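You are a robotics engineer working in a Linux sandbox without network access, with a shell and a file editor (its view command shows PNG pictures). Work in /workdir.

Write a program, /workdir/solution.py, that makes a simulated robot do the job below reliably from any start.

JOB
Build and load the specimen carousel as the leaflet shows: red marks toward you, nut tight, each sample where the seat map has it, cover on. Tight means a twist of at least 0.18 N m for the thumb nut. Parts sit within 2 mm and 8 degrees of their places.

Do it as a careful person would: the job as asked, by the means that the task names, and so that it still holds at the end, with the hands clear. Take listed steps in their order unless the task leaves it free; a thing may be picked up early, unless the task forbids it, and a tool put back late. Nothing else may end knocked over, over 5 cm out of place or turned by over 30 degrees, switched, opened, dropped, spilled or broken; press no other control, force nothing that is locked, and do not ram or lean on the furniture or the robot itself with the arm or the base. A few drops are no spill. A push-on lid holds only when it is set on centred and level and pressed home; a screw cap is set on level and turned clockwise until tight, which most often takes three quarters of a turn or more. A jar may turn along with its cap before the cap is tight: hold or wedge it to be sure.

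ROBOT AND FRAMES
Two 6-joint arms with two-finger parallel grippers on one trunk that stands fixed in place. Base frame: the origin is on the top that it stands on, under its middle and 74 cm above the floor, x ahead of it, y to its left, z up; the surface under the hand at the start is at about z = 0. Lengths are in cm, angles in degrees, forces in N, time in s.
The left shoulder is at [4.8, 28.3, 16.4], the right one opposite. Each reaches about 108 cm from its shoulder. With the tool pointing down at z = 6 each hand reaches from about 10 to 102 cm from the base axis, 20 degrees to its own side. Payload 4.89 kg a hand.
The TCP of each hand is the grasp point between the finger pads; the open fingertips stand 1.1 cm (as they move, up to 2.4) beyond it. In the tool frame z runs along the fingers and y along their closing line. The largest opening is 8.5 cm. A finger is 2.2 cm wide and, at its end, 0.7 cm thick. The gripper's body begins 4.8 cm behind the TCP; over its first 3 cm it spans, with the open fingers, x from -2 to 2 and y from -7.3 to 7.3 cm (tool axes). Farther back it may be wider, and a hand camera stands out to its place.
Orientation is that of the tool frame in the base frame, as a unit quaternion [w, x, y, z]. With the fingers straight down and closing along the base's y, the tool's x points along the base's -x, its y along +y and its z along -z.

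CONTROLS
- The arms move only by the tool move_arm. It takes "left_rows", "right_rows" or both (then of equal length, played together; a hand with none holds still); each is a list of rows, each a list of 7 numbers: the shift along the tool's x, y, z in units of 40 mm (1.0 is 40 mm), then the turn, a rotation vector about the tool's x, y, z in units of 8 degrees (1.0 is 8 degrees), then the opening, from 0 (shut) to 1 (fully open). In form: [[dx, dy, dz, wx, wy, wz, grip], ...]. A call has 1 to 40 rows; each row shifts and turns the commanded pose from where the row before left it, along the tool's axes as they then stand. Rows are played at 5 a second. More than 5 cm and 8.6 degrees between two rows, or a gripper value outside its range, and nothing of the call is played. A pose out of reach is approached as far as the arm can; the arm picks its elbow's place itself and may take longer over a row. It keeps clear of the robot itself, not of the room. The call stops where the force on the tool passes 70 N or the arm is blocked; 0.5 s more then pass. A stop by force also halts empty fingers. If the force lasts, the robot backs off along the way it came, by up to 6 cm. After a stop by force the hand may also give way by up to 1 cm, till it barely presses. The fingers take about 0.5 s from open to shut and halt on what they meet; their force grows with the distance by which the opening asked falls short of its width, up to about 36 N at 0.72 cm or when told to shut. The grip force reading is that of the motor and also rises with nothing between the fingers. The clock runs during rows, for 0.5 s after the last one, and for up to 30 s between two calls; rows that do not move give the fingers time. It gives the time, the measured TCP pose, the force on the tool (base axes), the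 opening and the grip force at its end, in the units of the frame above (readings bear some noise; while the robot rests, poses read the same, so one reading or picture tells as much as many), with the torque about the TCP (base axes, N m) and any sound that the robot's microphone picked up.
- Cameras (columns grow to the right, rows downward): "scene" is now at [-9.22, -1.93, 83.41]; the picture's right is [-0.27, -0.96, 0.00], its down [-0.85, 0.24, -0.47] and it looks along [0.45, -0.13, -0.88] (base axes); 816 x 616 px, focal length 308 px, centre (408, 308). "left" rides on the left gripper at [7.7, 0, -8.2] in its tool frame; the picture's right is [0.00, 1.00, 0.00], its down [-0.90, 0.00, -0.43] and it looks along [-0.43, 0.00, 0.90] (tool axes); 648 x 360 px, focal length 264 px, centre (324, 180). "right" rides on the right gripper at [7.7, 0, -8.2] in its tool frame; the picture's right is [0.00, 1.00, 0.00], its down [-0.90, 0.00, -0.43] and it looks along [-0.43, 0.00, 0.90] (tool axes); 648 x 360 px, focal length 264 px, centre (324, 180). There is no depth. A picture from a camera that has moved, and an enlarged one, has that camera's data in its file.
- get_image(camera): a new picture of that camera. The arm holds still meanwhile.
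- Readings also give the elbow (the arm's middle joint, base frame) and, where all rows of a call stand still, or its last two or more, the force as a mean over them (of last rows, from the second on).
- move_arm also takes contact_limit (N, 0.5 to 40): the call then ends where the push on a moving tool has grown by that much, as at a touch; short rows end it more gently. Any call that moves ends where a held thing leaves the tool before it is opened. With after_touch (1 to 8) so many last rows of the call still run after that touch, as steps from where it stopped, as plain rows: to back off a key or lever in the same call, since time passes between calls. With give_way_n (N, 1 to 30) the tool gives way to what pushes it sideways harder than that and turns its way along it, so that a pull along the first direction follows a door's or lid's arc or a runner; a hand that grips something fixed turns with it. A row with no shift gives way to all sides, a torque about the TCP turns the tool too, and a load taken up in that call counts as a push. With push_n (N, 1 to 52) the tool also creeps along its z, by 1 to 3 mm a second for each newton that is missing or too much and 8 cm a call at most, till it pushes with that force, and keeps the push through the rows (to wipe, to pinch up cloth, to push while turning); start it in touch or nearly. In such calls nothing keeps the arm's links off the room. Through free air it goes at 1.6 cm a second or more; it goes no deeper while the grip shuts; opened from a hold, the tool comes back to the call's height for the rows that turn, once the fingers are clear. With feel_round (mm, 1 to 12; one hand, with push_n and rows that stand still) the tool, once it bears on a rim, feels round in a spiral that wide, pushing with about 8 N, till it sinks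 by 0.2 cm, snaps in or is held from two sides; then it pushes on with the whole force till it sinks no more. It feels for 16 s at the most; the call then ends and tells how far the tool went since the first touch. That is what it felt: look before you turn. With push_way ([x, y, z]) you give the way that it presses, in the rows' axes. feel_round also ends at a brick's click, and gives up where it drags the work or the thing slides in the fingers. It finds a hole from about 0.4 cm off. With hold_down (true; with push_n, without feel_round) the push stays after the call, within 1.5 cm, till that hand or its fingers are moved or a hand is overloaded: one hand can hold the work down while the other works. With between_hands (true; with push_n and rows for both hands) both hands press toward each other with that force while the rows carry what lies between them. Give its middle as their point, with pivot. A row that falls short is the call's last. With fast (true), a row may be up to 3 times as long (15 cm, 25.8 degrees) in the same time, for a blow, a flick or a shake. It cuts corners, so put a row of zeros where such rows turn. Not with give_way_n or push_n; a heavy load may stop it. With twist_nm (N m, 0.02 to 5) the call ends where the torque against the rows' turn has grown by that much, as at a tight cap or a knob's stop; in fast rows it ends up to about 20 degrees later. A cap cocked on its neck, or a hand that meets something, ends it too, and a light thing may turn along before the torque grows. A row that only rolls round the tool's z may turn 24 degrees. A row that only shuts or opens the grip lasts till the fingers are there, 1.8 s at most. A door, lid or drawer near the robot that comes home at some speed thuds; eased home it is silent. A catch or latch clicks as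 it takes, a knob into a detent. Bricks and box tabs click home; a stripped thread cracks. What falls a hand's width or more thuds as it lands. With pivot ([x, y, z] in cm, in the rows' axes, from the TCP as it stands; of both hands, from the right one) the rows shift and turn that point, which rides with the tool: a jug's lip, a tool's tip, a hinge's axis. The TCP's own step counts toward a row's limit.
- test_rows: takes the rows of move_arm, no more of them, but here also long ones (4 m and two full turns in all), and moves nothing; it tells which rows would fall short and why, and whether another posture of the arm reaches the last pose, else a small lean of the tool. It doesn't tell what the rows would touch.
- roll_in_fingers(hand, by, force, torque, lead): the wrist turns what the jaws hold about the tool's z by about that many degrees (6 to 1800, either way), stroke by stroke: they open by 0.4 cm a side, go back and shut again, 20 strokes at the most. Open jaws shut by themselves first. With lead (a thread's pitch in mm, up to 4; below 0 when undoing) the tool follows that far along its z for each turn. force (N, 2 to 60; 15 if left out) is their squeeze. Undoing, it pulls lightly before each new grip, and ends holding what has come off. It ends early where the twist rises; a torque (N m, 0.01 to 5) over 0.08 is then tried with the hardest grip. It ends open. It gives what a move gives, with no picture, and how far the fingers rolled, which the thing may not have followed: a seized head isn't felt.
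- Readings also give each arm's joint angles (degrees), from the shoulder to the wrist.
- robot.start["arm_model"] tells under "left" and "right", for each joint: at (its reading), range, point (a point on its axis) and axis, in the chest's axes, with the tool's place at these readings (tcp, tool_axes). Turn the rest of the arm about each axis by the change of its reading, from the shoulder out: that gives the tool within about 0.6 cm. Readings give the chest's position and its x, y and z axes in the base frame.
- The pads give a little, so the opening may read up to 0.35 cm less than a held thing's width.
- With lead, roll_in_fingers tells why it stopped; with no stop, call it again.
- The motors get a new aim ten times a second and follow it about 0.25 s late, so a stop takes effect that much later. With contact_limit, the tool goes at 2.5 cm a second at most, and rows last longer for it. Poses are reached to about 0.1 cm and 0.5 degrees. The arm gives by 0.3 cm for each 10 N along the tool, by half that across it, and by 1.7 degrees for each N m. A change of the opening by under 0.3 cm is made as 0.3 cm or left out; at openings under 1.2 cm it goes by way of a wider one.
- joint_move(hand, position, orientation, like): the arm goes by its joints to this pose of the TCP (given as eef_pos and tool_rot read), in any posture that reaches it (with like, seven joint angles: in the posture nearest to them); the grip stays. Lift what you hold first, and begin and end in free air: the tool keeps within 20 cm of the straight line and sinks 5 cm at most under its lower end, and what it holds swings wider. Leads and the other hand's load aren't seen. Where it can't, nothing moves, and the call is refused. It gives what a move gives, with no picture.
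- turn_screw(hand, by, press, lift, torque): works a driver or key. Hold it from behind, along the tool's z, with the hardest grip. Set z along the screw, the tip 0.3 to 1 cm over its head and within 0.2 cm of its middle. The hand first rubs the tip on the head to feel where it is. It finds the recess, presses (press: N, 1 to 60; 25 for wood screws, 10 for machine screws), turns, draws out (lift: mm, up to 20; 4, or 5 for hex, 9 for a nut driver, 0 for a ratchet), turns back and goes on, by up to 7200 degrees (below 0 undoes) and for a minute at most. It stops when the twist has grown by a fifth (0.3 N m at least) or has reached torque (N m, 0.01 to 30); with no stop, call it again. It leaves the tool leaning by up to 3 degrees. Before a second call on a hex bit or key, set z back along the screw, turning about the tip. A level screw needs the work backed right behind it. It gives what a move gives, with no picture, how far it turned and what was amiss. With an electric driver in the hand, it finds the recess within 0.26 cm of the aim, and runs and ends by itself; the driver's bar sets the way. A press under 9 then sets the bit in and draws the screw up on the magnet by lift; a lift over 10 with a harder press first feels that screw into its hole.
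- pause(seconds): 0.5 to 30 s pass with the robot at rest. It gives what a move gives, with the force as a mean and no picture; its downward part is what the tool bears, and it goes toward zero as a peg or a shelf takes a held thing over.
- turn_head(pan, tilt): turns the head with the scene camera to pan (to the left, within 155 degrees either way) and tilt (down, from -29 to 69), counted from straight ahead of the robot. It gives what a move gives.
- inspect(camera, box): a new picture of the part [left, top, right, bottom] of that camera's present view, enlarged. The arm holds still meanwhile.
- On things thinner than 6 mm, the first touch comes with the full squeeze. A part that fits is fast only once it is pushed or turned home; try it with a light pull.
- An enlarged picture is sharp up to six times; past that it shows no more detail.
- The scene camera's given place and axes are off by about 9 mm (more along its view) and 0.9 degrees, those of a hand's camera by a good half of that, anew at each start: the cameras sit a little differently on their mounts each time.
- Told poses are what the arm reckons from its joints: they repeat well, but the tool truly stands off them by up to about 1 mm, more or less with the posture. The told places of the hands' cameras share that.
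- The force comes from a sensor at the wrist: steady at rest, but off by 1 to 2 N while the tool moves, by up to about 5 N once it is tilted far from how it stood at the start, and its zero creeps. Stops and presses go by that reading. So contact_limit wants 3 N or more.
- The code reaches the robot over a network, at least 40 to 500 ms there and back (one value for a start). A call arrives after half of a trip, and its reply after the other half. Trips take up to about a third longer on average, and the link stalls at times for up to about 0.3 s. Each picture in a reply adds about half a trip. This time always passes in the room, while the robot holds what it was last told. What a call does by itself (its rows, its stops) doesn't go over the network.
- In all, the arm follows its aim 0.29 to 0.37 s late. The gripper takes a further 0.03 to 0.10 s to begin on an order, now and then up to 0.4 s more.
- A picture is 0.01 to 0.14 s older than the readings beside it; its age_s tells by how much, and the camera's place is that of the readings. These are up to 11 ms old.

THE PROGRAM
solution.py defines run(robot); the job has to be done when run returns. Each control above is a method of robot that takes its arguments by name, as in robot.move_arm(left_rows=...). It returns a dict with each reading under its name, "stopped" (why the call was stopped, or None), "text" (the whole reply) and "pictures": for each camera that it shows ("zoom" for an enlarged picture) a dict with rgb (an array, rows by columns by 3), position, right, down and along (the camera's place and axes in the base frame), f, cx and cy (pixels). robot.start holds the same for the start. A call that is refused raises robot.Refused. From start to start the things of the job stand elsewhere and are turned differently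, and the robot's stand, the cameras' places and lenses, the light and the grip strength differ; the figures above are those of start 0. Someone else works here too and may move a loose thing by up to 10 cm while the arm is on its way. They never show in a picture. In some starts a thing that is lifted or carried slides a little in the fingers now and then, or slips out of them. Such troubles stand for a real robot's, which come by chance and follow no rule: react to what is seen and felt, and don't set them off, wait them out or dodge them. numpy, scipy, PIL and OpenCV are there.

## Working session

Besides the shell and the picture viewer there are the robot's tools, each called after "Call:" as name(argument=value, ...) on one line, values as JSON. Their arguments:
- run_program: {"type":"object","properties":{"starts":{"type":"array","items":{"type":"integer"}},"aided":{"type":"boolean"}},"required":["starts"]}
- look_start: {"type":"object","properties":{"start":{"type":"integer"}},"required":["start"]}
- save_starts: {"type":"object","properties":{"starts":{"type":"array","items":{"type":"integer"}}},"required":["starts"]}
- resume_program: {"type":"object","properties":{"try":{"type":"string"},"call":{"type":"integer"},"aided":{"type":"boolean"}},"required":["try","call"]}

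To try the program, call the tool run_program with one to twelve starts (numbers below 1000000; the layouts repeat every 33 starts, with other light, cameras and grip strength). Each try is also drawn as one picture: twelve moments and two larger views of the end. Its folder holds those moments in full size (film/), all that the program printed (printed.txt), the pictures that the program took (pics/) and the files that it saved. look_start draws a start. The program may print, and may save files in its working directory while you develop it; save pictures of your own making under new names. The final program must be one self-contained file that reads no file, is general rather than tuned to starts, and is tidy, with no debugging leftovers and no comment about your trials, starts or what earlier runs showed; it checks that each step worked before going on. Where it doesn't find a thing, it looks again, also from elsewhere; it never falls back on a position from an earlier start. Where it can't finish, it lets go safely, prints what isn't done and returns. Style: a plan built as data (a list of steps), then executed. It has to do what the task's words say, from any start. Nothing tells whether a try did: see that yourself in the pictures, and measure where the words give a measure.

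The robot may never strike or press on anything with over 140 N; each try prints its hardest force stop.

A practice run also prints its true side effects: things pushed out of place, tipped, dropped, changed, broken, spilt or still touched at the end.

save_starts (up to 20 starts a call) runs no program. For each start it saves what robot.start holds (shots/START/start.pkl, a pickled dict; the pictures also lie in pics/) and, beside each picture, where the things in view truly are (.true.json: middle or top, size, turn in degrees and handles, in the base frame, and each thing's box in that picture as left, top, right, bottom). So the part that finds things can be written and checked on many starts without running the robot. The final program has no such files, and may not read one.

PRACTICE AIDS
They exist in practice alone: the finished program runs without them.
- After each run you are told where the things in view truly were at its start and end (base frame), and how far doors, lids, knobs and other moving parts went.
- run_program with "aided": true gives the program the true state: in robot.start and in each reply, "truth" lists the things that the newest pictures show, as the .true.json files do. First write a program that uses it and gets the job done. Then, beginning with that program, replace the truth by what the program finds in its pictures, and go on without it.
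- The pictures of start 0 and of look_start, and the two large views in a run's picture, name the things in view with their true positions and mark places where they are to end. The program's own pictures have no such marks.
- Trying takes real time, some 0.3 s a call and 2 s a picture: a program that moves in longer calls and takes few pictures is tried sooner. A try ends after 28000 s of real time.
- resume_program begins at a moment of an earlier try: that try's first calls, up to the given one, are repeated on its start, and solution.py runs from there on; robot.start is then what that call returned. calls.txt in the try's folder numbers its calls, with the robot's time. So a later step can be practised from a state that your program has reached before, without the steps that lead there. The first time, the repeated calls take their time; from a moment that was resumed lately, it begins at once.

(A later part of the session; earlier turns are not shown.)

```bash
cd /workdir; ls; ls src dev; wc -l src/*.py
```

```text
dev
pics
runs
shots
solution.py
src
start0
dev:
__pycache__
aid.py
build.py
bundle.py
dbg.py
dims.pkl
exp1.py
m1.py
m2.py
m3.py
m4.py
mont.py
sol.py
t1.py
t2.py
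t3.py
t4.py
t5.py
t6.py
xlib.py

src:
00_head.py
10_geom.py
20_shapes.py
30_view.py
40_arm.py
45_route.py
50_hand.py
55_cell.py
60_grips.py
   10 src/00_head.py
  161 src/10_geom.py
  140 src/20_shapes.py
  163 src/30_view.py
  122 src/40_arm.py
   83 src/45_route.py
   99 src/50_hand.py
   61 src/55_cell.py
   38 src/60_grips.py
  877 total
```

```bash
cd /workdir; cat src/00_head.py src/10_geom.py src/20_shapes.py src/30_view.py
```

```text
"""Builds and loads the specimen carousel."""

import math
from dataclasses import dataclass
from itertools import islice

import cv2
import numpy as np
from scipy.spatial.distance import cdist
from scipy.spatial.transform import Rotation
# ---------------------------------------------------------------- geometry
# Lengths are in cm and angles in degrees. A pose is a 4 x 4 matrix.

UP = np.array([0.0, 0.0, 1.0])


def unit(v):
    v = np.asarray(v, float)
    return v / np.maximum(np.linalg.norm(v, axis=-1, keepdims=True), 1e-12)


def wrap(angle, period=360.0):
    return (angle + period / 2) % period - period / 2


def heading(v):
    return math.degrees(math.atan2(v[1], v[0]))


def bearing(angle):
    return np.array([math.cos(math.radians(angle)), math.sin(math.radians(angle)), 0.0])


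def turn(axis, angle=1.0):
    """Rotation matrix for the rotation vector axis * angle."""
    return cv2.Rodrigues(np.radians(np.asarray(axis, float) * angle))[0]


def turn_vector(rotation):
    return np.degrees(Rotation.from_matrix(rotation).as_rotvec())


def pose_of(point=(0, 0, 0), rotation=None):
    pose = np.eye(4)
    pose[:3, 3] = point
    if rotation is not None:
        pose[:3, :3] = rotation
    return pose


def upright(point, yaw=0.0):
    return pose_of(point, turn(UP, yaw))


def inverse(pose):
    return pose_of(-pose[:3, :3].T @ pose[:3, 3], pose[:3, :3].T)


def place(pose, points):
    return np.asarray(points, float) @ pose[:3, :3].T + pose[:3, 3]


def shifted(pose, by):
    return pose_of(pose[:3, 3] + by, pose[:3, :3])


def lifted(pose, by):
    return shifted(pose, UP * by)


def swung(pose, about, rotation):
    """The pose turned about a point."""
    return pose_of(about + rotation @ (pose[:3, 3] - about), rotation @ pose[:3, :3])


def yaw_of(pose):
    return heading(pose[:3, 0])


def tilt_of(pose):
    return math.degrees(math.acos(np.clip(pose[2, 2], -1, 1)))


def gap(a, b):
    return float(np.linalg.norm(np.asarray(a)[:2] - np.asarray(b)[:2]))


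def circle(radius, count, at=(0, 0)):
    angles = np.arange(count) * 2 * np.pi / count
    return np.c_[np.cos(angles), np.sin(angles)] * radius + at


def rectangle(half_x, half_y, at=(0, 0)):
    return np.array([[1, 1], [-1, 1], [-1, -1], [1, -1]]) * [half_x, half_y] + np.array(at, float)


class Shape:
    """A part as upright convex prisms and the edges that show on them."""

    def __init__(self, spacing):
        self.spacing = spacing
        self.planes, self.corners, self.barrels = [], [], []
        self.points, self.tangents = np.zeros((0, 3)), np.zeros((0, 3))

    def line(self, start, end):
        start, end = np.array(start, float), np.array(end, float)
        count = max(2, int(np.linalg.norm(end - start) / self.spacing))
        along = np.linspace(0.08, 0.92, count)[:, None]
        self.points = np.vstack([self.points, start + along * (end - start)])
        self.tangents = np.vstack([self.tangents, np.tile(unit(end - start), (count, 1))])
        return self

    def outline(self, corners, z):
        for a, b in zip(corners, np.roll(corners, -1, 0)):
            self.line([*a, z], [*b, z])
        return self

    def ring(self, radius, z, at=(0, 0)):
        count = max(14, int(2 * np.pi * radius / self.spacing))
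        spokes = circle(1, count)
        self.points = np.vstack([self.points, np.c_[spokes * radius + at, np.full(count, z)]])
        self.tangents = np.vstack([self.tangents, np.c_[-spokes[:, 1], spokes[:, 0], np.zeros(count)]])
        return self

    def solid(self, corners, low, high):
        sides = np.roll(corners, -1, 0) - corners
        normals = unit(np.c_[sides[:, 1], -sides[:, 0], np.zeros(len(sides))])
        offsets = np.sum(normals[:, :2] * corners, 1)
        self.planes.append(np.vstack([np.c_[normals, offsets], [0, 0, 1, high], [0, 0, -1, -low]]))
        self.corners.append(np.vstack([np.c_[corners, np.full(len(corners), z)] for z in (low, high)]))
        return self

    def prism(self, corners, low, high, foot=True):
        self.solid(corners, low, high).outline(corners, high)
        if foot:
            self.outline(corners, low)
        for corner in corners:
            self.line([*corner, low], [*corner, high])
        return self

    def barrel(self, radius, low, high, at=(0, 0), foot=True, top=True):
        self.solid(circle(radius, 24 if radius > 0.5 else 12, at), low, high)
        self.barrels.append((np.array(at, float), radius, low, high))
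        for z, shown in ((low, foot), (high, top)):
            if shown:
                self.ring(radius, z, at)
        return self

    def edges(self, eye):
        """Edge points and their directions, with the outlines of round parts as seen from eye."""
        points, tangents = [self.points], [self.tangents]
        for at, radius, low, high in self.barrels:
            count = int((high - low) / self.spacing)
            half = math.degrees(math.acos(min(1.0, radius / max(gap(eye, at), 1e-6))))
            for side in (-half, half) if count and half > 30 else ():
                foot = np.r_[at, 0] + radius * bearing(heading(eye[:2] - at) + side)
                points.append(foot + np.outer(low + (np.arange(count) + 0.5) / count * (high - low), UP))
                tangents.append(np.tile(UP, (count, 1)))
        return np.vstack(points), np.vstack(tangents)

    def hides(self, points, eye, grown=-0.012):
        """Which of the points the solids hide from eye, all in the shape's own frame."""
        hidden = np.zeros(len(points), bool)
        for planes in self.planes:
            depth = planes[:, 3] + grown - points @ planes[:, :3].T
            rate = (eye - points) @ planes[:, :3].T
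            crossing = depth / np.where(np.abs(rate) < 1e-9, 1e-9, rate)
            enters = np.where(rate < 0, crossing, 0).max(1)
            leaves = np.where(rate >= 0, crossing, 1).min(1)
            hidden |= np.maximum(enters, 0) < np.minimum(leaves, 1)
        return hidden
# ---------------------------------------------------------------- the parts
# Each part's frame has its origin under its middle and, once in place, x toward the back.

STAND_PLATE, STAND_TOP = 1.0, 3.5
SHUTTLE_TOP, POST_TOP, INDEX_AT = 1.4, 5.5, 1.82
SLEEVE_TOP, NUT_TOP = 1.2, 1.2
FLANGE_TOP, PLATE_TOP, HUB_TOP, SEAT_CIRCLE = 0.18, 0.8, 2.0, 4.38
PIN_TOP, DISC_TOP, SAMPLE_TOP, DISC_RADIUS = 0.82, 1.19, 2.06, 0.95
COVER_TOP, KNOB_TOP = 3.8, 5.4
RACK_TOP = 1.6
DOWELS = ((-0.6, 1.7), (-0.6, -1.7))


def stand_shape():
    shape = Shape(0.2).prism(rectangle(4.4, 6.05), 0, STAND_PLATE, foot=False)
    shape.prism(rectangle(2.33, 2.94), STAND_PLATE, STAND_TOP)
    for screw in rectangle(3.5, 5.16):
        shape.ring(0.44, 1.28, screw)
    for at, radius in zip(DOWELS, (0.3, 0.2)):
        shape.barrel(radius, STAND_TOP, 4.26, at, foot=False).ring(radius - 0.1, 4.38, at)
    return shape


def rack_shape():
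    shape = Shape(0.3).prism(rectangle(4.4, 11.2), 0, RACK_TOP, foot=False)
    for x in (-2.3, 2.3):
        for y in range(-2, 3):
            shape.ring(0.17, RACK_TOP, (x, 4.5 * y))
    return shape


def shuttle_shape():
    shape = Shape(0.12).prism(rectangle(2.3, 2.7), 0, SHUTTLE_TOP, foot=False)
    for at, radius in zip(DOWELS, (0.34, 0.24)):
        shape.ring(radius, SHUTTLE_TOP, at)
    shape.barrel(0.4, SHUTTLE_TOP, POST_TOP - 0.15, foot=False, top=False).ring(0.3, POST_TOP)
    shape.barrel(0.2, SHUTTLE_TOP, 3.58, (INDEX_AT, 0), foot=False, top=False)
    return shape.ring(0.08, 3.73, (INDEX_AT, 0))


def turret_shape():
    shape = Shape(0.2).barrel(6.03, 0, FLANGE_TOP, foot=False).barrel(5.67, FLANGE_TOP, PLATE_TOP)
    shape.barrel(1.21, PLATE_TOP, HUB_TOP).ring(0.42, HUB_TOP).ring(0.27, PLATE_TOP, (INDEX_AT, 0))
    for seat in circle(SEAT_CIRCLE, 10):
        shape.ring(0.2, PLATE_TOP, seat)
    return shape


def sleeve_shape():
    return Shape(0.08).barrel(1.07, 0, SLEEVE_TOP, foot=False).ring(0.51, SLEEVE_TOP)


def nut_shape():
    shape = Shape(0.08).barrel(1.33, 0, NUT_TOP - 0.1, foot=False, top=False)
    return shape.ring(1.22, NUT_TOP).ring(0.46, NUT_TOP)


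def cover_shape():
    shape = Shape(0.15).barrel(1.07, COVER_TOP, KNOB_TOP - 0.15).ring(0.94, KNOB_TOP)
    return shape.ring(6.0, COVER_TOP).ring(6.0, 0)


def sample_shape(sides):
    shape = Shape(0.07).barrel(0.16, 0, PIN_TOP, top=False).barrel(DISC_RADIUS, PIN_TOP, DISC_TOP)
    if sides:
        return shape.prism(circle(0.82, sides) @ turn(UP, 90)[:2, :2], DISC_TOP, SAMPLE_TOP)
    return shape.barrel(0.74, DISC_TOP, SAMPLE_TOP)


@dataclass(eq=False)
class Kind:
    """A kind of thing: its edges, the room it takes up, and where it belongs on the stand."""
    name: str
    shape: Shape
    body: tuple                # layers of (low, high, half sizes, radius)
    seat: np.ndarray = None    # its final pose in the stand's frame
    period: float = 0.0        # the turn after which it looks the same; 0 for a round thing
    colour: tuple = None       # of a sample's crystal

    @property
    def height(self):
        return self.body[-1][1]

    @property
    def radius(self):
        return max(math.hypot(*half) + radius for _, _, half, radius in self.body)

    @property
    def is_sample(self):
        return self.colour is not None

    def middle(self, pose):
        return place(pose, UP * self.height / 2)

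    def solids(self, pose):
        return [Solid.standing(pose, *layer) for layer in self.body]

    def hull(self):
        """Points on its outside, as balls with no radius."""
        rims = [(circle(radius, 12) if radius else rectangle(*half), z)
                for low, high, half, radius in self.body for z in (low, high)]
        return np.vstack([np.c_[rim, np.full(len(rim), z), np.zeros(len(rim))] for rim, z in rims])


def round_layer(low, high, radius):
    return low, high, (0, 0), radius


def sample_kind(name, seat, sides, colour):
    spot = SEAT_CIRCLE * bearing(180 + 36 * (seat - 1)) + UP * (TURRET_LEVEL + PLATE_TOP - PIN_TOP)
    body = (round_layer(0, PIN_TOP, 0.16), round_layer(PIN_TOP, DISC_TOP, DISC_RADIUS),
            round_layer(DISC_TOP, SAMPLE_TOP, 0.8))
    return Kind(name, sample_shape(sides), body, pose_of(spot), 360 / sides if sides else 0.0, colour)


TURRET_LEVEL = STAND_TOP + SHUTTLE_TOP + SLEEVE_TOP
STAND = Kind("stand", stand_shape(), ((0, 1.2, (4.4, 6.05), 0), (0, STAND_TOP, (2.33, 2.94), 0),
                                      (0, 4.4, (0.9, 2.0), 0)), period=360)
RACK = Kind("rack", rack_shape(), ((0, RACK_TOP, (4.4, 11.2), 0),), period=180)
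SHUTTLE = Kind("shuttle", shuttle_shape(), ((0, SHUTTLE_TOP, (2.3, 2.7), 0), (0, 3.8, (2.0, 0.3), 0),
                                            round_layer(0, POST_TOP, 0.4)), pose_of(UP * STAND_TOP), 360)
SLEEVE = Kind("sleeve", sleeve_shape(), (round_layer(0, SLEEVE_TOP, 1.07),), pose_of(UP * (STAND_TOP + SHUTTLE_TOP)))
TURRET = Kind("turret", turret_shape(), (round_layer(0, PLATE_TOP, 6.03), round_layer(0, HUB_TOP, 1.21)),
              pose_of(UP * TURRET_LEVEL), 360)
NUT = Kind("thumb nut", nut_shape(), (round_layer(0, NUT_TOP, 1.33),), pose_of(UP * (TURRET_LEVEL + HUB_TOP)))
COVER = Kind("cover", cover_shape(), (round_layer(0, COVER_TOP, 6.0), round_layer(0, KNOB_TOP, 1.07)),
             pose_of(UP * (TURRET_LEVEL + FLANGE_TOP)))
SAMPLES = [sample_kind(name, seat, sides, colour) for seat, (name, sides, colour) in enumerate([
    ("beam current cup", 0, (120, 120, 120)),
    ("garnet", 6, (170, 30, 30)),
    ("alumina", 0, (240, 240, 235)),
    ("malachite", 4, (30, 140, 60)),
    ("sulphur", 5, (235, 210, 40)),
    ("graphite", 0, (35, 35, 35)),
    ("rhodonite", 4, (240, 120, 170)),
    ("azurite", 5, (50, 80, 210)),
    ("carnelian", 4, (240, 110, 30)),
    ("fluorite", 6, (120, 50, 170)),
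], 1)]
PARTS = [SHUTTLE, SLEEVE, TURRET, NUT, *SAMPLES, COVER]
# ---------------------------------------------------------------- fitting shapes to pictures

class View:
    """A picture with its pinhole camera. The mount corrects the camera's told pose."""

    def __init__(self, picture, mount=None, blockers=()):
        self.rgb = np.asarray(picture["rgb"], np.float32)
        axes = np.array([picture["right"], picture["down"], picture["along"]], float).T
        self.told = pose_of(picture["position"], Rotation.from_matrix(axes).as_matrix())
        self.mount = np.eye(4) if mount is None else mount
        self.f = float(picture["f"])
        self.centre = np.array([picture["cx"], picture["cy"]], float) - 0.5
        self.size = np.array(self.rgb.shape[1::-1])
        self.blockers = list(blockers)
        self.blurs = {}

    @property
    def pose(self):
        return self.told @ self.mount

    @property
    def eye(self):
        return self.pose[:3, 3]

    def project(self, points):
        local = place(inverse(self.pose), points)
        return self.centre + self.f * local[..., :2] / np.maximum(local[..., 2:], 1e-3)

    def scale(self, point):
        """Pixels to a cm at that point."""
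        return self.f / max(place(inverse(self.pose), point)[2], 1e-3)

    def on_level(self, pixels, z):
        flat = (np.asarray(pixels, float) - self.centre) / self.f
        rays = np.concatenate([flat, np.ones_like(flat[..., :1])], -1) @ self.pose[:3, :3].T
        return self.eye + rays * (z - self.eye[2]) / np.minimum(rays[..., 2:], -1e-3)

    def shows(self, points, margin=2.0):
        """Which points lie in the picture and behind none of the known blockers."""
        points = np.atleast_2d(points)
        pixels = self.project(points)
        clear = np.all((pixels >= margin) & (pixels <= self.size - 1 - margin), 1)
        for shape, pose in self.blockers:
            back = inverse(pose)
            clear[clear] = ~shape.hides(place(back, points[clear]), place(back, self.eye), 0.04)
        return clear

    def read(self, pixels, blur=0.7):
        """Colours at pixel positions, given as an array of rows by columns by 2."""
        level = max(0, round(2 * math.log2(blur / 0.7)))
        if level not in self.blurs:
            self.blurs[level] = cv2.GaussianBlur(self.rgb, (0, 0), 0.7 * 2 ** (level / 2))
        return cv2.remap(self.blurs[level], pixels.astype(np.float32), None, cv2.INTER_LINEAR,
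                         borderMode=cv2.BORDER_REPLICATE)

    def colours(self, points, blur=0.7):
        return self.read(self.project(points)[None], blur)[0]

    def visible_edges(self, shape, pose):
        eye = place(inverse(pose), self.eye)
        points, tangents = shape.edges(eye)
        seen = ~shape.hides(points, eye)
        points, tangents = place(pose, points[seen]), tangents[seen] @ pose[:3, :3].T
        seen = self.shows(points) if len(points) else np.zeros(0, bool)
        return points[seen], tangents[seen]

    def match(self, points, tangents, reach):
        """For each edge point: its normal in the picture, the way to the nearest clear edge, and that edge's strength."""
        pixels = self.project(points)
        along = unit(self.project(points + 0.01 * tangents) - pixels)
        normals = along[:, ::-1] * [1, -1]
        step = max(0.5, reach / 10)
        offsets = np.arange(-12, 13) * step
        across = pixels[:, None] + normals[:, None] * offsets[:, None]
        profile = sum(self.read(across + along[:, None] * side * max(1.0, step), 0.8 * step)
                      for side in (-1.5, 0, 1.5)) / 3
        profile = profile * 8 / np.sqrt(profile.mean(1, keepdims=True) + 4)
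        slope = np.linalg.norm(profile[:, 2:] - profile[:, :-2], axis=2) / min(2 * step, 2.0)
        before, here, after = slope[:, :-2], slope[:, 1:-1], slope[:, 2:]
        merit = np.where((here >= before) & (here > after), np.sqrt(here), 0)
        merit = merit * np.exp(-0.5 * (offsets[2:-2] / (0.6 * reach)) ** 2)
        rows, best = np.arange(len(points)), merit.argmax(1)
        before, here, after = before[rows, best], here[rows, best], after[rows, best]
        fraction = np.clip(0.5 * (before - after) / np.minimum(before - 2 * here + after, -1e-6), -1, 1)
        strength = np.where(merit[rows, best] > 0, here ** 2 / (here ** 2 + 16), 0)
        return normals, offsets[2:-2][best] + fraction * step, strength

    def slopes(self, points, normals):
        """How far each edge point moves along its normal in the picture for a shift of the point."""
        local = place(inverse(self.pose), points)
        inward = -np.sum(normals * local[:, :2], 1) / local[:, 2]
        return (np.c_[normals, inward] * (self.f / local[:, 2:])) @ self.pose[:3, :3].T


def edge_terms(view, shape, pose, reach):
    """Weighted least-squares rows that pull the shape's edges onto the picture's."""
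    points, tangents = view.visible_edges(shape, pose)
    if len(points) < 5:
        return np.zeros((0, 3)), np.zeros((0, 3)), np.zeros(0)
    pixels = max(2.0, reach * view.scale(pose[:3, 3]))
    normals, offsets, strength = view.match(points, tangents, pixels)
    spread = pixels / 2.5
    weights = np.sqrt(strength) / (1 + (offsets / (1.3 * spread)) ** 2) / spread
    return points, view.slopes(points, normals) * weights[:, None], offsets * weights


def agreement(views, shape, pose, tolerance=0.02):
    """The share of the shape's visible edges that the pictures bear out."""
    marks = [np.zeros(1)]
    for view in views:
        points, tangents = view.visible_edges(shape, pose)
        if len(points) >= 5:
            pixels = max(1.0, tolerance * view.scale(pose[:3, 3]))
            _, offsets, strength = view.match(points, tangents, 2.5 * pixels)
            marks.append(strength * np.exp(-0.5 * (offsets / pixels) ** 2))
    marks = np.concatenate(marks)
    return float(marks.sum() / max(len(marks), 30))


def fit(views, shape, pose, reach, shift=(1, 1, 0.001), swing=(0.01, 0.01, 30), finest=0.02, axes=None):
    """Moves the pose till the shape's edges lie on the pictures'.

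    shift and swing say how far the first pose may be off, along and about the given axes."""
    axes = np.eye(3) if axes is None else axes
    stiffness = 1 / np.r_[shift, np.radians(swing)] ** 2
    moved = np.zeros(6)
    rounds = int(2.5 * math.log2(max(reach / finest, 1.0))) + 3
    for span in np.maximum(reach * 0.5 ** (np.arange(rounds) / 2.5), finest):
        normal, pull = np.diag(stiffness), -stiffness * moved
        for view in views:
            points, slopes, offsets = edge_terms(view, shape, pose, span)
            rows = np.c_[slopes @ axes, np.cross(points - pose[:3, 3], slopes) @ axes]
            normal, pull = normal + rows.T @ rows, pull + rows.T @ offsets
        step = np.linalg.solve(normal, pull)
        moved += step
        pose = pose_of(pose[:3, 3] + axes @ step[:3], turn(np.degrees(axes @ step[3:])) @ pose[:3, :3])
    return pose


def calibrate(views, marks, reach):
    """Finds the views' common camera mount together with the places of upright, fixed shapes."""
    mount, poses = views[0].mount, [pose for _, pose in marks]
    stiffness = 1 / np.r_[[1.0] * 3, [0.02] * 3, [3.0, 3.0, 0.003, 0.2] * len(marks)] ** 2
    moved = np.zeros(len(stiffness))
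    for span in np.maximum(reach * 0.8 ** np.arange(22), 0.03):
        normal, pull = np.diag(stiffness), -stiffness * moved
        for view in views:
            axes = view.pose[:3, :3]
            for index, (shape, _) in enumerate(marks):
                points, slopes, offsets = edge_terms(view, shape, poses[index], span)
                rows = np.zeros((len(points), len(stiffness)))
                rows[:, :6] = -np.c_[slopes @ axes, np.cross(points - view.eye, slopes) @ axes]
                rows[:, 6 + 4 * index:10 + 4 * index] = np.c_[
                    slopes, np.cross(points - poses[index][:3, 3], slopes)[:, 2]]
                normal, pull = normal + rows.T @ rows, pull + rows.T @ offsets
        step = np.linalg.solve(normal, pull)
        moved += step
        mount = mount @ pose_of(step[:3], turn(np.degrees(step[3:6])))
        poses = [upright(pose[:3, 3] + part[:3], yaw_of(pose) + math.degrees(part[3]))
                 for pose, part in zip(poses, step[6:].reshape(-1, 4))]
        for view in views:
            view.mount = mount
    return mount, poses
```

```bash
cd /workdir; cat src/40_arm.py src/45_route.py src/50_hand.py
```

```text
# ---------------------------------------------------------------- the arms and the room round them
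# The left arm is the mirror image of the right one. Joints: pan, lift, elbow and three of the wrist.

SHOULDER = np.array([6.0, -42.0, 16.4])
UPPER_ARM, FOREARM, WRIST_OFFSET, WRIST_LINK, HAND_LENGTH = 42.5, 39.2, 13.4, 10.0, 24.2
JOINT_LOW = np.array([-166, -90, 10, -60, 25, -170])
JOINT_HIGH = np.array([166, 105, 157.5, 265, 155, 170])
MIRROR = {"right": np.eye(4), "left": np.diag([1.0, -1.0, 1.0, 1.0])}
FULL_OPENING = 8.5


def tool_down(yaw, pitch=0.0):
    """Fingers down, the camera on the side opposite yaw; pitch swings the fingers toward yaw."""
    return turn(UP, yaw) @ turn([0, 1, 0], 180 - pitch)


def finger_length(opening):
    """How far the fingertips stand beyond the TCP."""
    return float(np.interp(opening, [1.3, 2.1, 3.0, 4.2, 6.0, 8.5], [2.45, 2.43, 2.36, 2.24, 1.88, 1.12]))


def joints_for(side, pose):
    """The joint angles that bring the tool to the pose, or None."""
    pose = MIRROR[side] @ pose @ MIRROR[side]
    along = pose[:3, 2]
    wrist = pose[:3, 3] - HAND_LENGTH * along - SHOULDER
    radius = math.hypot(*wrist[:2])
    if radius < WRIST_OFFSET + 1:
        return None
    pan = wrap(heading(wrist) - math.degrees(math.asin(WRIST_OFFSET / radius)))
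    out, across = bearing(pan), bearing(pan + 90)
    link = unit(np.cross(along, across))
    far, high = (wrist - WRIST_LINK * link) @ out, (wrist - WRIST_LINK * link)[2]
    bend = (far ** 2 + high ** 2 - UPPER_ARM ** 2 - FOREARM ** 2) / (2 * UPPER_ARM * FOREARM)
    if abs(bend) > 1:
        return None
    elbow = math.acos(bend)
    lift = math.atan2(far, high) - math.atan2(FOREARM * math.sin(elbow), UPPER_ARM + FOREARM * bend)
    nod = wrap(math.degrees(lift + elbow - math.atan2(link @ out, link[2]))) + 90
    swivel = math.acos(np.clip(along @ across, -1, 1))
    roll = math.atan2(-pose[:3, 0] @ np.cross(along, link), -pose[:3, 0] @ link)
    joints = np.array([pan, math.degrees(lift), math.degrees(elbow), nod, math.degrees(swivel), math.degrees(roll)])
    return joints if np.all((joints >= JOINT_LOW) & (joints <= JOINT_HIGH)) else None


def balls(start, end, radius, count):
    return np.c_[np.linspace(start, end, count), np.full(count, radius)]


def arm_at(side, joints):
    """The tool's pose, and balls (x, y, z, radius) that fill the upper arm, the forearm and the wrist."""
    out, across = bearing(joints[0]), bearing(joints[0] + 90)
    lift, bend, nod, swivel, roll = np.radians(joints[1:])

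    def leaning(angle):
        return math.sin(angle) * out + math.cos(angle) * UP

    elbow = SHOULDER + UPPER_ARM * leaning(lift)
    wrist = elbow + FOREARM * leaning(lift + bend)
    link = leaning(lift + bend - nod + math.pi / 2)
    knuckle = wrist + WRIST_OFFSET * across + WRIST_LINK * link
    along = math.cos(swivel) * across + math.sin(swivel) * np.cross(across, link)
    front = -math.cos(roll) * link - math.sin(roll) * np.cross(along, link)
    pose = pose_of(knuckle + HAND_LENGTH * along, np.c_[front, np.cross(along, front), along])
    upper = np.vstack([balls(SHOULDER - 14 * UP, SHOULDER, 7.0, 4), balls(SHOULDER, SHOULDER + 15 * across, 6.4, 4),
                       balls(SHOULDER + 13.8 * across, elbow + 13.8 * across, 5.2, 10),
                       balls(elbow + 15 * across, elbow, 6.2, 3)])
    fore = balls(elbow + 0.7 * across, wrist + 0.7 * across, 4.3, 11)
    inner = wrist + WRIST_OFFSET * across
    outer = np.vstack([balls(wrist - 2 * across, inner, 4.3, 4), balls(inner - 2 * link, knuckle, 4.3, 4),
                       balls(knuckle - 2 * along, knuckle + 10 * along, 4.3, 4)])
    mirror = MIRROR[side]
    return mirror @ pose @ mirror, upper @ mirror, fore @ mirror, outer @ mirror


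def hand_balls(opening):
    """Balls that fill the gripper and its camera, in the tool's frame."""
    tip, half = finger_length(opening), opening / 2
    finger = [[x, half + 0.35, tip - 0.36, 0.37] for x in (-0.75, -0.25, 0.25, 0.75)]
    finger += [[x, half + 0.66, tip - z, 0.7] for x in (-0.48, 0.48) for z in (1.4, 2.3, 3.2)]
    finger += [[0, half + 1.5, tip - 4.8, 1.5], [0, 3.6 + 0.5 * half, -4.6, 1.8], [0, 4.6 + 0.2 * half, -7, 2.1],
               [0, 2, -6.8, 2.2]]
    body = [[0, 0, -10, 4.1], [0, 0, -14, 4.3], [8, 0, -9.6, 2.4], [5, 0, -11.5, 2.3], [-4.3, 0, -10, 2.6]]
    return np.vstack([finger, finger @ MIRROR["left"], body])


def placed_balls(pose, local):
    return np.c_[place(pose, local[:, :3]), local[:, 3]]


def ball_gap(one, other):
    return float(np.min(cdist(one[:, :3], other[:, :3]) - one[:, 3:] - other[:, 3]))


class Solid:
    """An obstacle: a box about the pose, grown round its upright edges by radius."""

    def __init__(self, pose, half, radius=0.0):
        self.back, self.half, self.radius = inverse(pose), np.array(half, float), radius

    @classmethod
    def standing(cls, pose, low, high, half=(0, 0), radius=0.0):
        return cls(pose @ pose_of(UP * (low + high) / 2), [*half, (high - low) / 2], radius)

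    def distance(self, points):
        x, y, z = (np.abs(place(self.back, points)) - self.half).T
        flat = np.hypot(np.maximum(x, 0), np.maximum(y, 0)) + np.minimum(np.maximum(x, y), 0) - self.radius
        return np.hypot(np.maximum(flat, 0), np.maximum(z, 0)) + np.minimum(np.maximum(flat, z), 0)


def solid_gap(solids, spheres):
    return min((float(np.min(solid.distance(spheres[:, :3]) - spheres[:, 3])) for solid in solids), default=99.0)


TABLE = Solid.standing(np.eye(4), -20, 0, (200, 200))
MAST = [Solid.standing(np.eye(4), 0, 4.4, radius=5.0), Solid.standing(np.eye(4), 0, 9, radius=4.2),
        Solid.standing(pose_of([-2, 0, 0]), 9, 11, (8.8, 2.0), 0.5),
        Solid.standing(pose_of([-1, 0, 10], turn([0, 1, 0], -13.3)), 0, 25, radius=2.7),
        Solid.standing(pose_of([-7.5, 0, 0]), 30, 72, (2, 0), 2.8),
        Solid.standing(pose_of([-10, 0, 0]), 70, 90, radius=9)]
BOUNDS = [Solid.standing(pose_of(middle), -20, 200, half)
          for middle, half in (((0, 130, 0), (200, 50)), ((0, -130, 0), (200, 50)), ((-90, 0, 0), (50, 200)))]
# ---------------------------------------------------------------- routes
# A path is a list of tool poses, one row apart.

def paced(leg, shift=4.4, swing=7.8):
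    """The poses along leg(0..1), a row apart and gentle at both ends."""
    marks = np.linspace(0, 1, 17)
    fine = [leg(mark) for mark in marks]
    effort = np.cumsum([0] + [
        max(np.linalg.norm(b[:3, 3] - a[:3, 3]) / shift, np.linalg.norm(turn_vector(a[:3, :3].T @ b[:3, :3])) / swing)
        for a, b in zip(fine, fine[1:])])
    if effort[-1] < 1e-3:
        return []
    shares = np.ones(math.ceil(effort[-1]) + 1)
    shares[[0, -1]] = 0.5
    return [leg(mark) for mark in np.interp(np.cumsum(shares) / shares.sum() * effort[-1], effort, marks)]


def straight(start, end, shift=4.4, swing=7.8):
    way, turning = end[:3, 3] - start[:3, 3], turn_vector(end[:3, :3] @ start[:3, :3].T)
    return paced(lambda t: pose_of(start[:3, 3] + t * way, turn(turning, t) @ start[:3, :3]), shift, swing)


def sweep(side, start, end):
    """The path along which every joint turns evenly, or None."""
    first, last = joints_for(side, start), joints_for(side, end)
    if first is None or last is None:
        return None
    return paced(lambda t: arm_at(side, first + t * (last - first))[0])


class Space:
    """What one arm has to keep clear of: solids, the other arm and itself."""

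    def __init__(self, side, opening, solids, other=None, load=None):
        self.side, self.solids, self.other = side, solids, other
        self.hand = hand_balls(opening) if load is None else np.vstack([hand_balls(opening), load])

    def arm_balls(self, poses):
        return np.vstack([np.vstack([*arm_at(self.side, joints_for(self.side, pose))[1:], placed_balls(pose, self.hand)])
                          for pose in poses])

    def room(self, poses):
        """The smallest gap that the poses leave; the links need more of it than the hand."""
        hands, links, least = [], [], 99.0
        for pose in poses:
            joints = joints_for(self.side, pose)
            if joints is None:
                return -99.0
            _, upper, fore, wrist = arm_at(self.side, joints)
            hands.append(placed_balls(pose, self.hand))
            links += [upper[8:], fore, wrist]
            least = min(least, ball_gap(upper, np.vstack([wrist[4:], hands[-1]])) - 2.2, ball_gap(fore, hands[-1]) - 2.2)
            if self.other is not None:
                least = min(least, ball_gap(self.other, np.vstack([upper, fore, wrist, hands[-1]])) - 3.0)
        return min(least, solid_gap(self.solids, np.vstack([*hands, np.vstack(links) + [0, 0, 0, 0.7]])))

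    def routes(self, start, goal):
        """Paths from start to goal that keep clear, the simplest first."""
        need = min(1.5, self.room([start]) - 0.1, self.room([goal]) - 0.1)
        for stops in self.detours(start, goal):
            legs = [straight(start, stops[0]), *(sweep(self.side, a, b) for a, b in zip(stops, stops[1:])),
                    straight(stops[-1], goal)]
            if any(leg is None for leg in legs):
                continue
            across = [pose for leg in legs[1:-1] for pose in leg]
            ends = legs[0] + legs[-1]
            if (not across or self.room(across) >= 1.5) and (not ends or self.room(ends) >= need):
                yield legs[0] + across + legs[-1]

    def detours(self, start, goal):
        def raised(pose, level):
            return lifted(pose, max(0.0, level - pose[2, 3]))

        levels = (0, 7, 10, 13, 17, 22, 28, 34, 42, 50)
        for level in levels:
            yield raised(start, level), raised(goal, level)
        dice = np.random.default_rng(1)
        first, last = joints_for(self.side, start), joints_for(self.side, goal)
        for _ in range(150 if first is not None and last is not None else 0):
            via = first + dice.uniform() * (last - first) + dice.normal(0, [25, 0, 0, 0, 0, 50])
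            via[1:3] = dice.uniform(-35, 35), dice.uniform(45, 115)
            via[3:5] = via[1] + via[2], 90
            yield raised(start, dice.choice(levels)), arm_at(self.side, via)[0], raised(goal, dice.choice(levels))
# ---------------------------------------------------------------- one hand

class Trouble(Exception):
    """A step didn't work out."""


class Hand:
    """One arm with its gripper and its camera."""

    def __init__(self, robot, side):
        self.robot, self.side = robot, side
        self.read(robot.start)
        self.opening = min(self.width, FULL_OPENING)
        picture = self.robot.start["pictures"].get(side) or robot.get_image(camera=side)["pictures"][side]
        self.lens = picture
        self.camera = inverse(self.pose) @ View(picture).told
        self.mount = np.eye(4)
        self.held, self.hold = None, None

    def read(self, reply):
        side = self.side
        rotation = Rotation.from_quat(np.roll(reply[f"{side}_tool_rot"], -1)).as_matrix()
        self.pose = pose_of(reply[f"{side}_eef_pos"], rotation)
        self.joints = np.delete(reply[f"{side}_joint angles"], 2)
        self.width = reply[f"{side}_width"]
        self.force = np.array(reply[f"{side}_wrist_force"], float)
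        self.torque = np.array(reply[f"{side}_ft_torque"], float)
        self.stopped = reply.get("stopped")
        return reply

    def rows(self, path):
        grip = float(np.clip(self.opening / FULL_OPENING, 0, 1))
        steps = [inverse(a) @ b for a, b in zip([self.pose] + path, path)]
        return [[*map(float, step[:3, 3] / 4), *map(float, turn_vector(step[:3, :3]) / 8), grip] for step in steps]

    def send(self, rows, **options):
        return self.read(self.robot.move_arm(**{f"{self.side}_rows": rows}, **options))

    def can_follow(self, path):
        stride = math.ceil(len(path) / 39)
        rows = self.rows(path[::-1][::stride][::-1])
        return not any("fall short" in key for key in self.robot.test_rows(**{f"{self.side}_rows": rows}))

    def follow(self, path, **options):
        """Plays the path, and tells whether the tool came to its end."""
        if not path:
            return True
        rows = self.rows(path)
        for first in range(0, len(rows), 40):
            self.send(rows[first:first + 40], **options)
            if self.stopped:
                return False
        miss = inverse(self.pose) @ path[-1]
        return np.linalg.norm(miss[:3, 3]) < 1.2 and np.linalg.norm(turn_vector(miss[:3, :3])) < 4

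    def move(self, goal, shift=3.0, **options):
        return self.follow(straight(self.pose, goal, shift), **options)

    def set_opening(self, opening):
        self.opening = opening
        self.send(self.rows([self.pose]))

    def balls(self):
        _, *links = arm_at(self.side, self.joints)
        return np.vstack([*links, placed_balls(self.pose, hand_balls(self.width))])

    def load(self):
        return None if self.held is None else placed_balls(self.hold, self.held.hull())

    def blockers(self):
        """The fingers, as they hide things from the camera."""
        tip, half = finger_length(self.width), self.width / 2
        fingers = Shape(1.0)
        for sign in (-1, 1):
            fingers.solid(rectangle(1.1, 0.36, (0, sign * (half + 0.36))), tip - 3.8, tip)
            fingers.solid(rectangle(0.8, 0.67, (0, sign * (half + 0.67))), tip - 3.8, tip - 0.6)
            fingers.solid(rectangle(1.9, 2.5, (0, sign * (half + 2.3))), -8, tip - 3.4)
        return [(fingers, self.pose)]

    def view_of(self, picture):
        view = View(picture, self.mount, self.blockers())
        view.told = self.pose @ self.camera
        return view

    def look(self):
        return self.view_of(self.robot.get_image(camera=self.side)["pictures"][self.side])

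    def look_at(self, points, border=0.4):
        """An enlarged picture that takes in the points."""
        whole = self.view_of(self.lens)
        points = np.atleast_2d(points)
        pixels = whole.project(points)
        spare = border * whole.scale(points.mean(0))
        low, high = np.maximum(pixels.min(0) - spare, 0), np.minimum(pixels.max(0) + spare, whole.size)
        cells = whole.size // np.gcd(*whole.size)
        count = np.clip(math.ceil(np.max((high - low) / cells)), whole.size[0] // cells[0] // 6, whole.size[0] // cells[0])
        corner = np.clip(np.round((low + high - cells * count) / 2), 0, whole.size - cells * count)
        box = [int(value) for value in (*corner, *(corner + cells * count))]
        return self.view_of(self.robot.inspect(camera=self.side, box=box)["pictures"]["zoom"])
```

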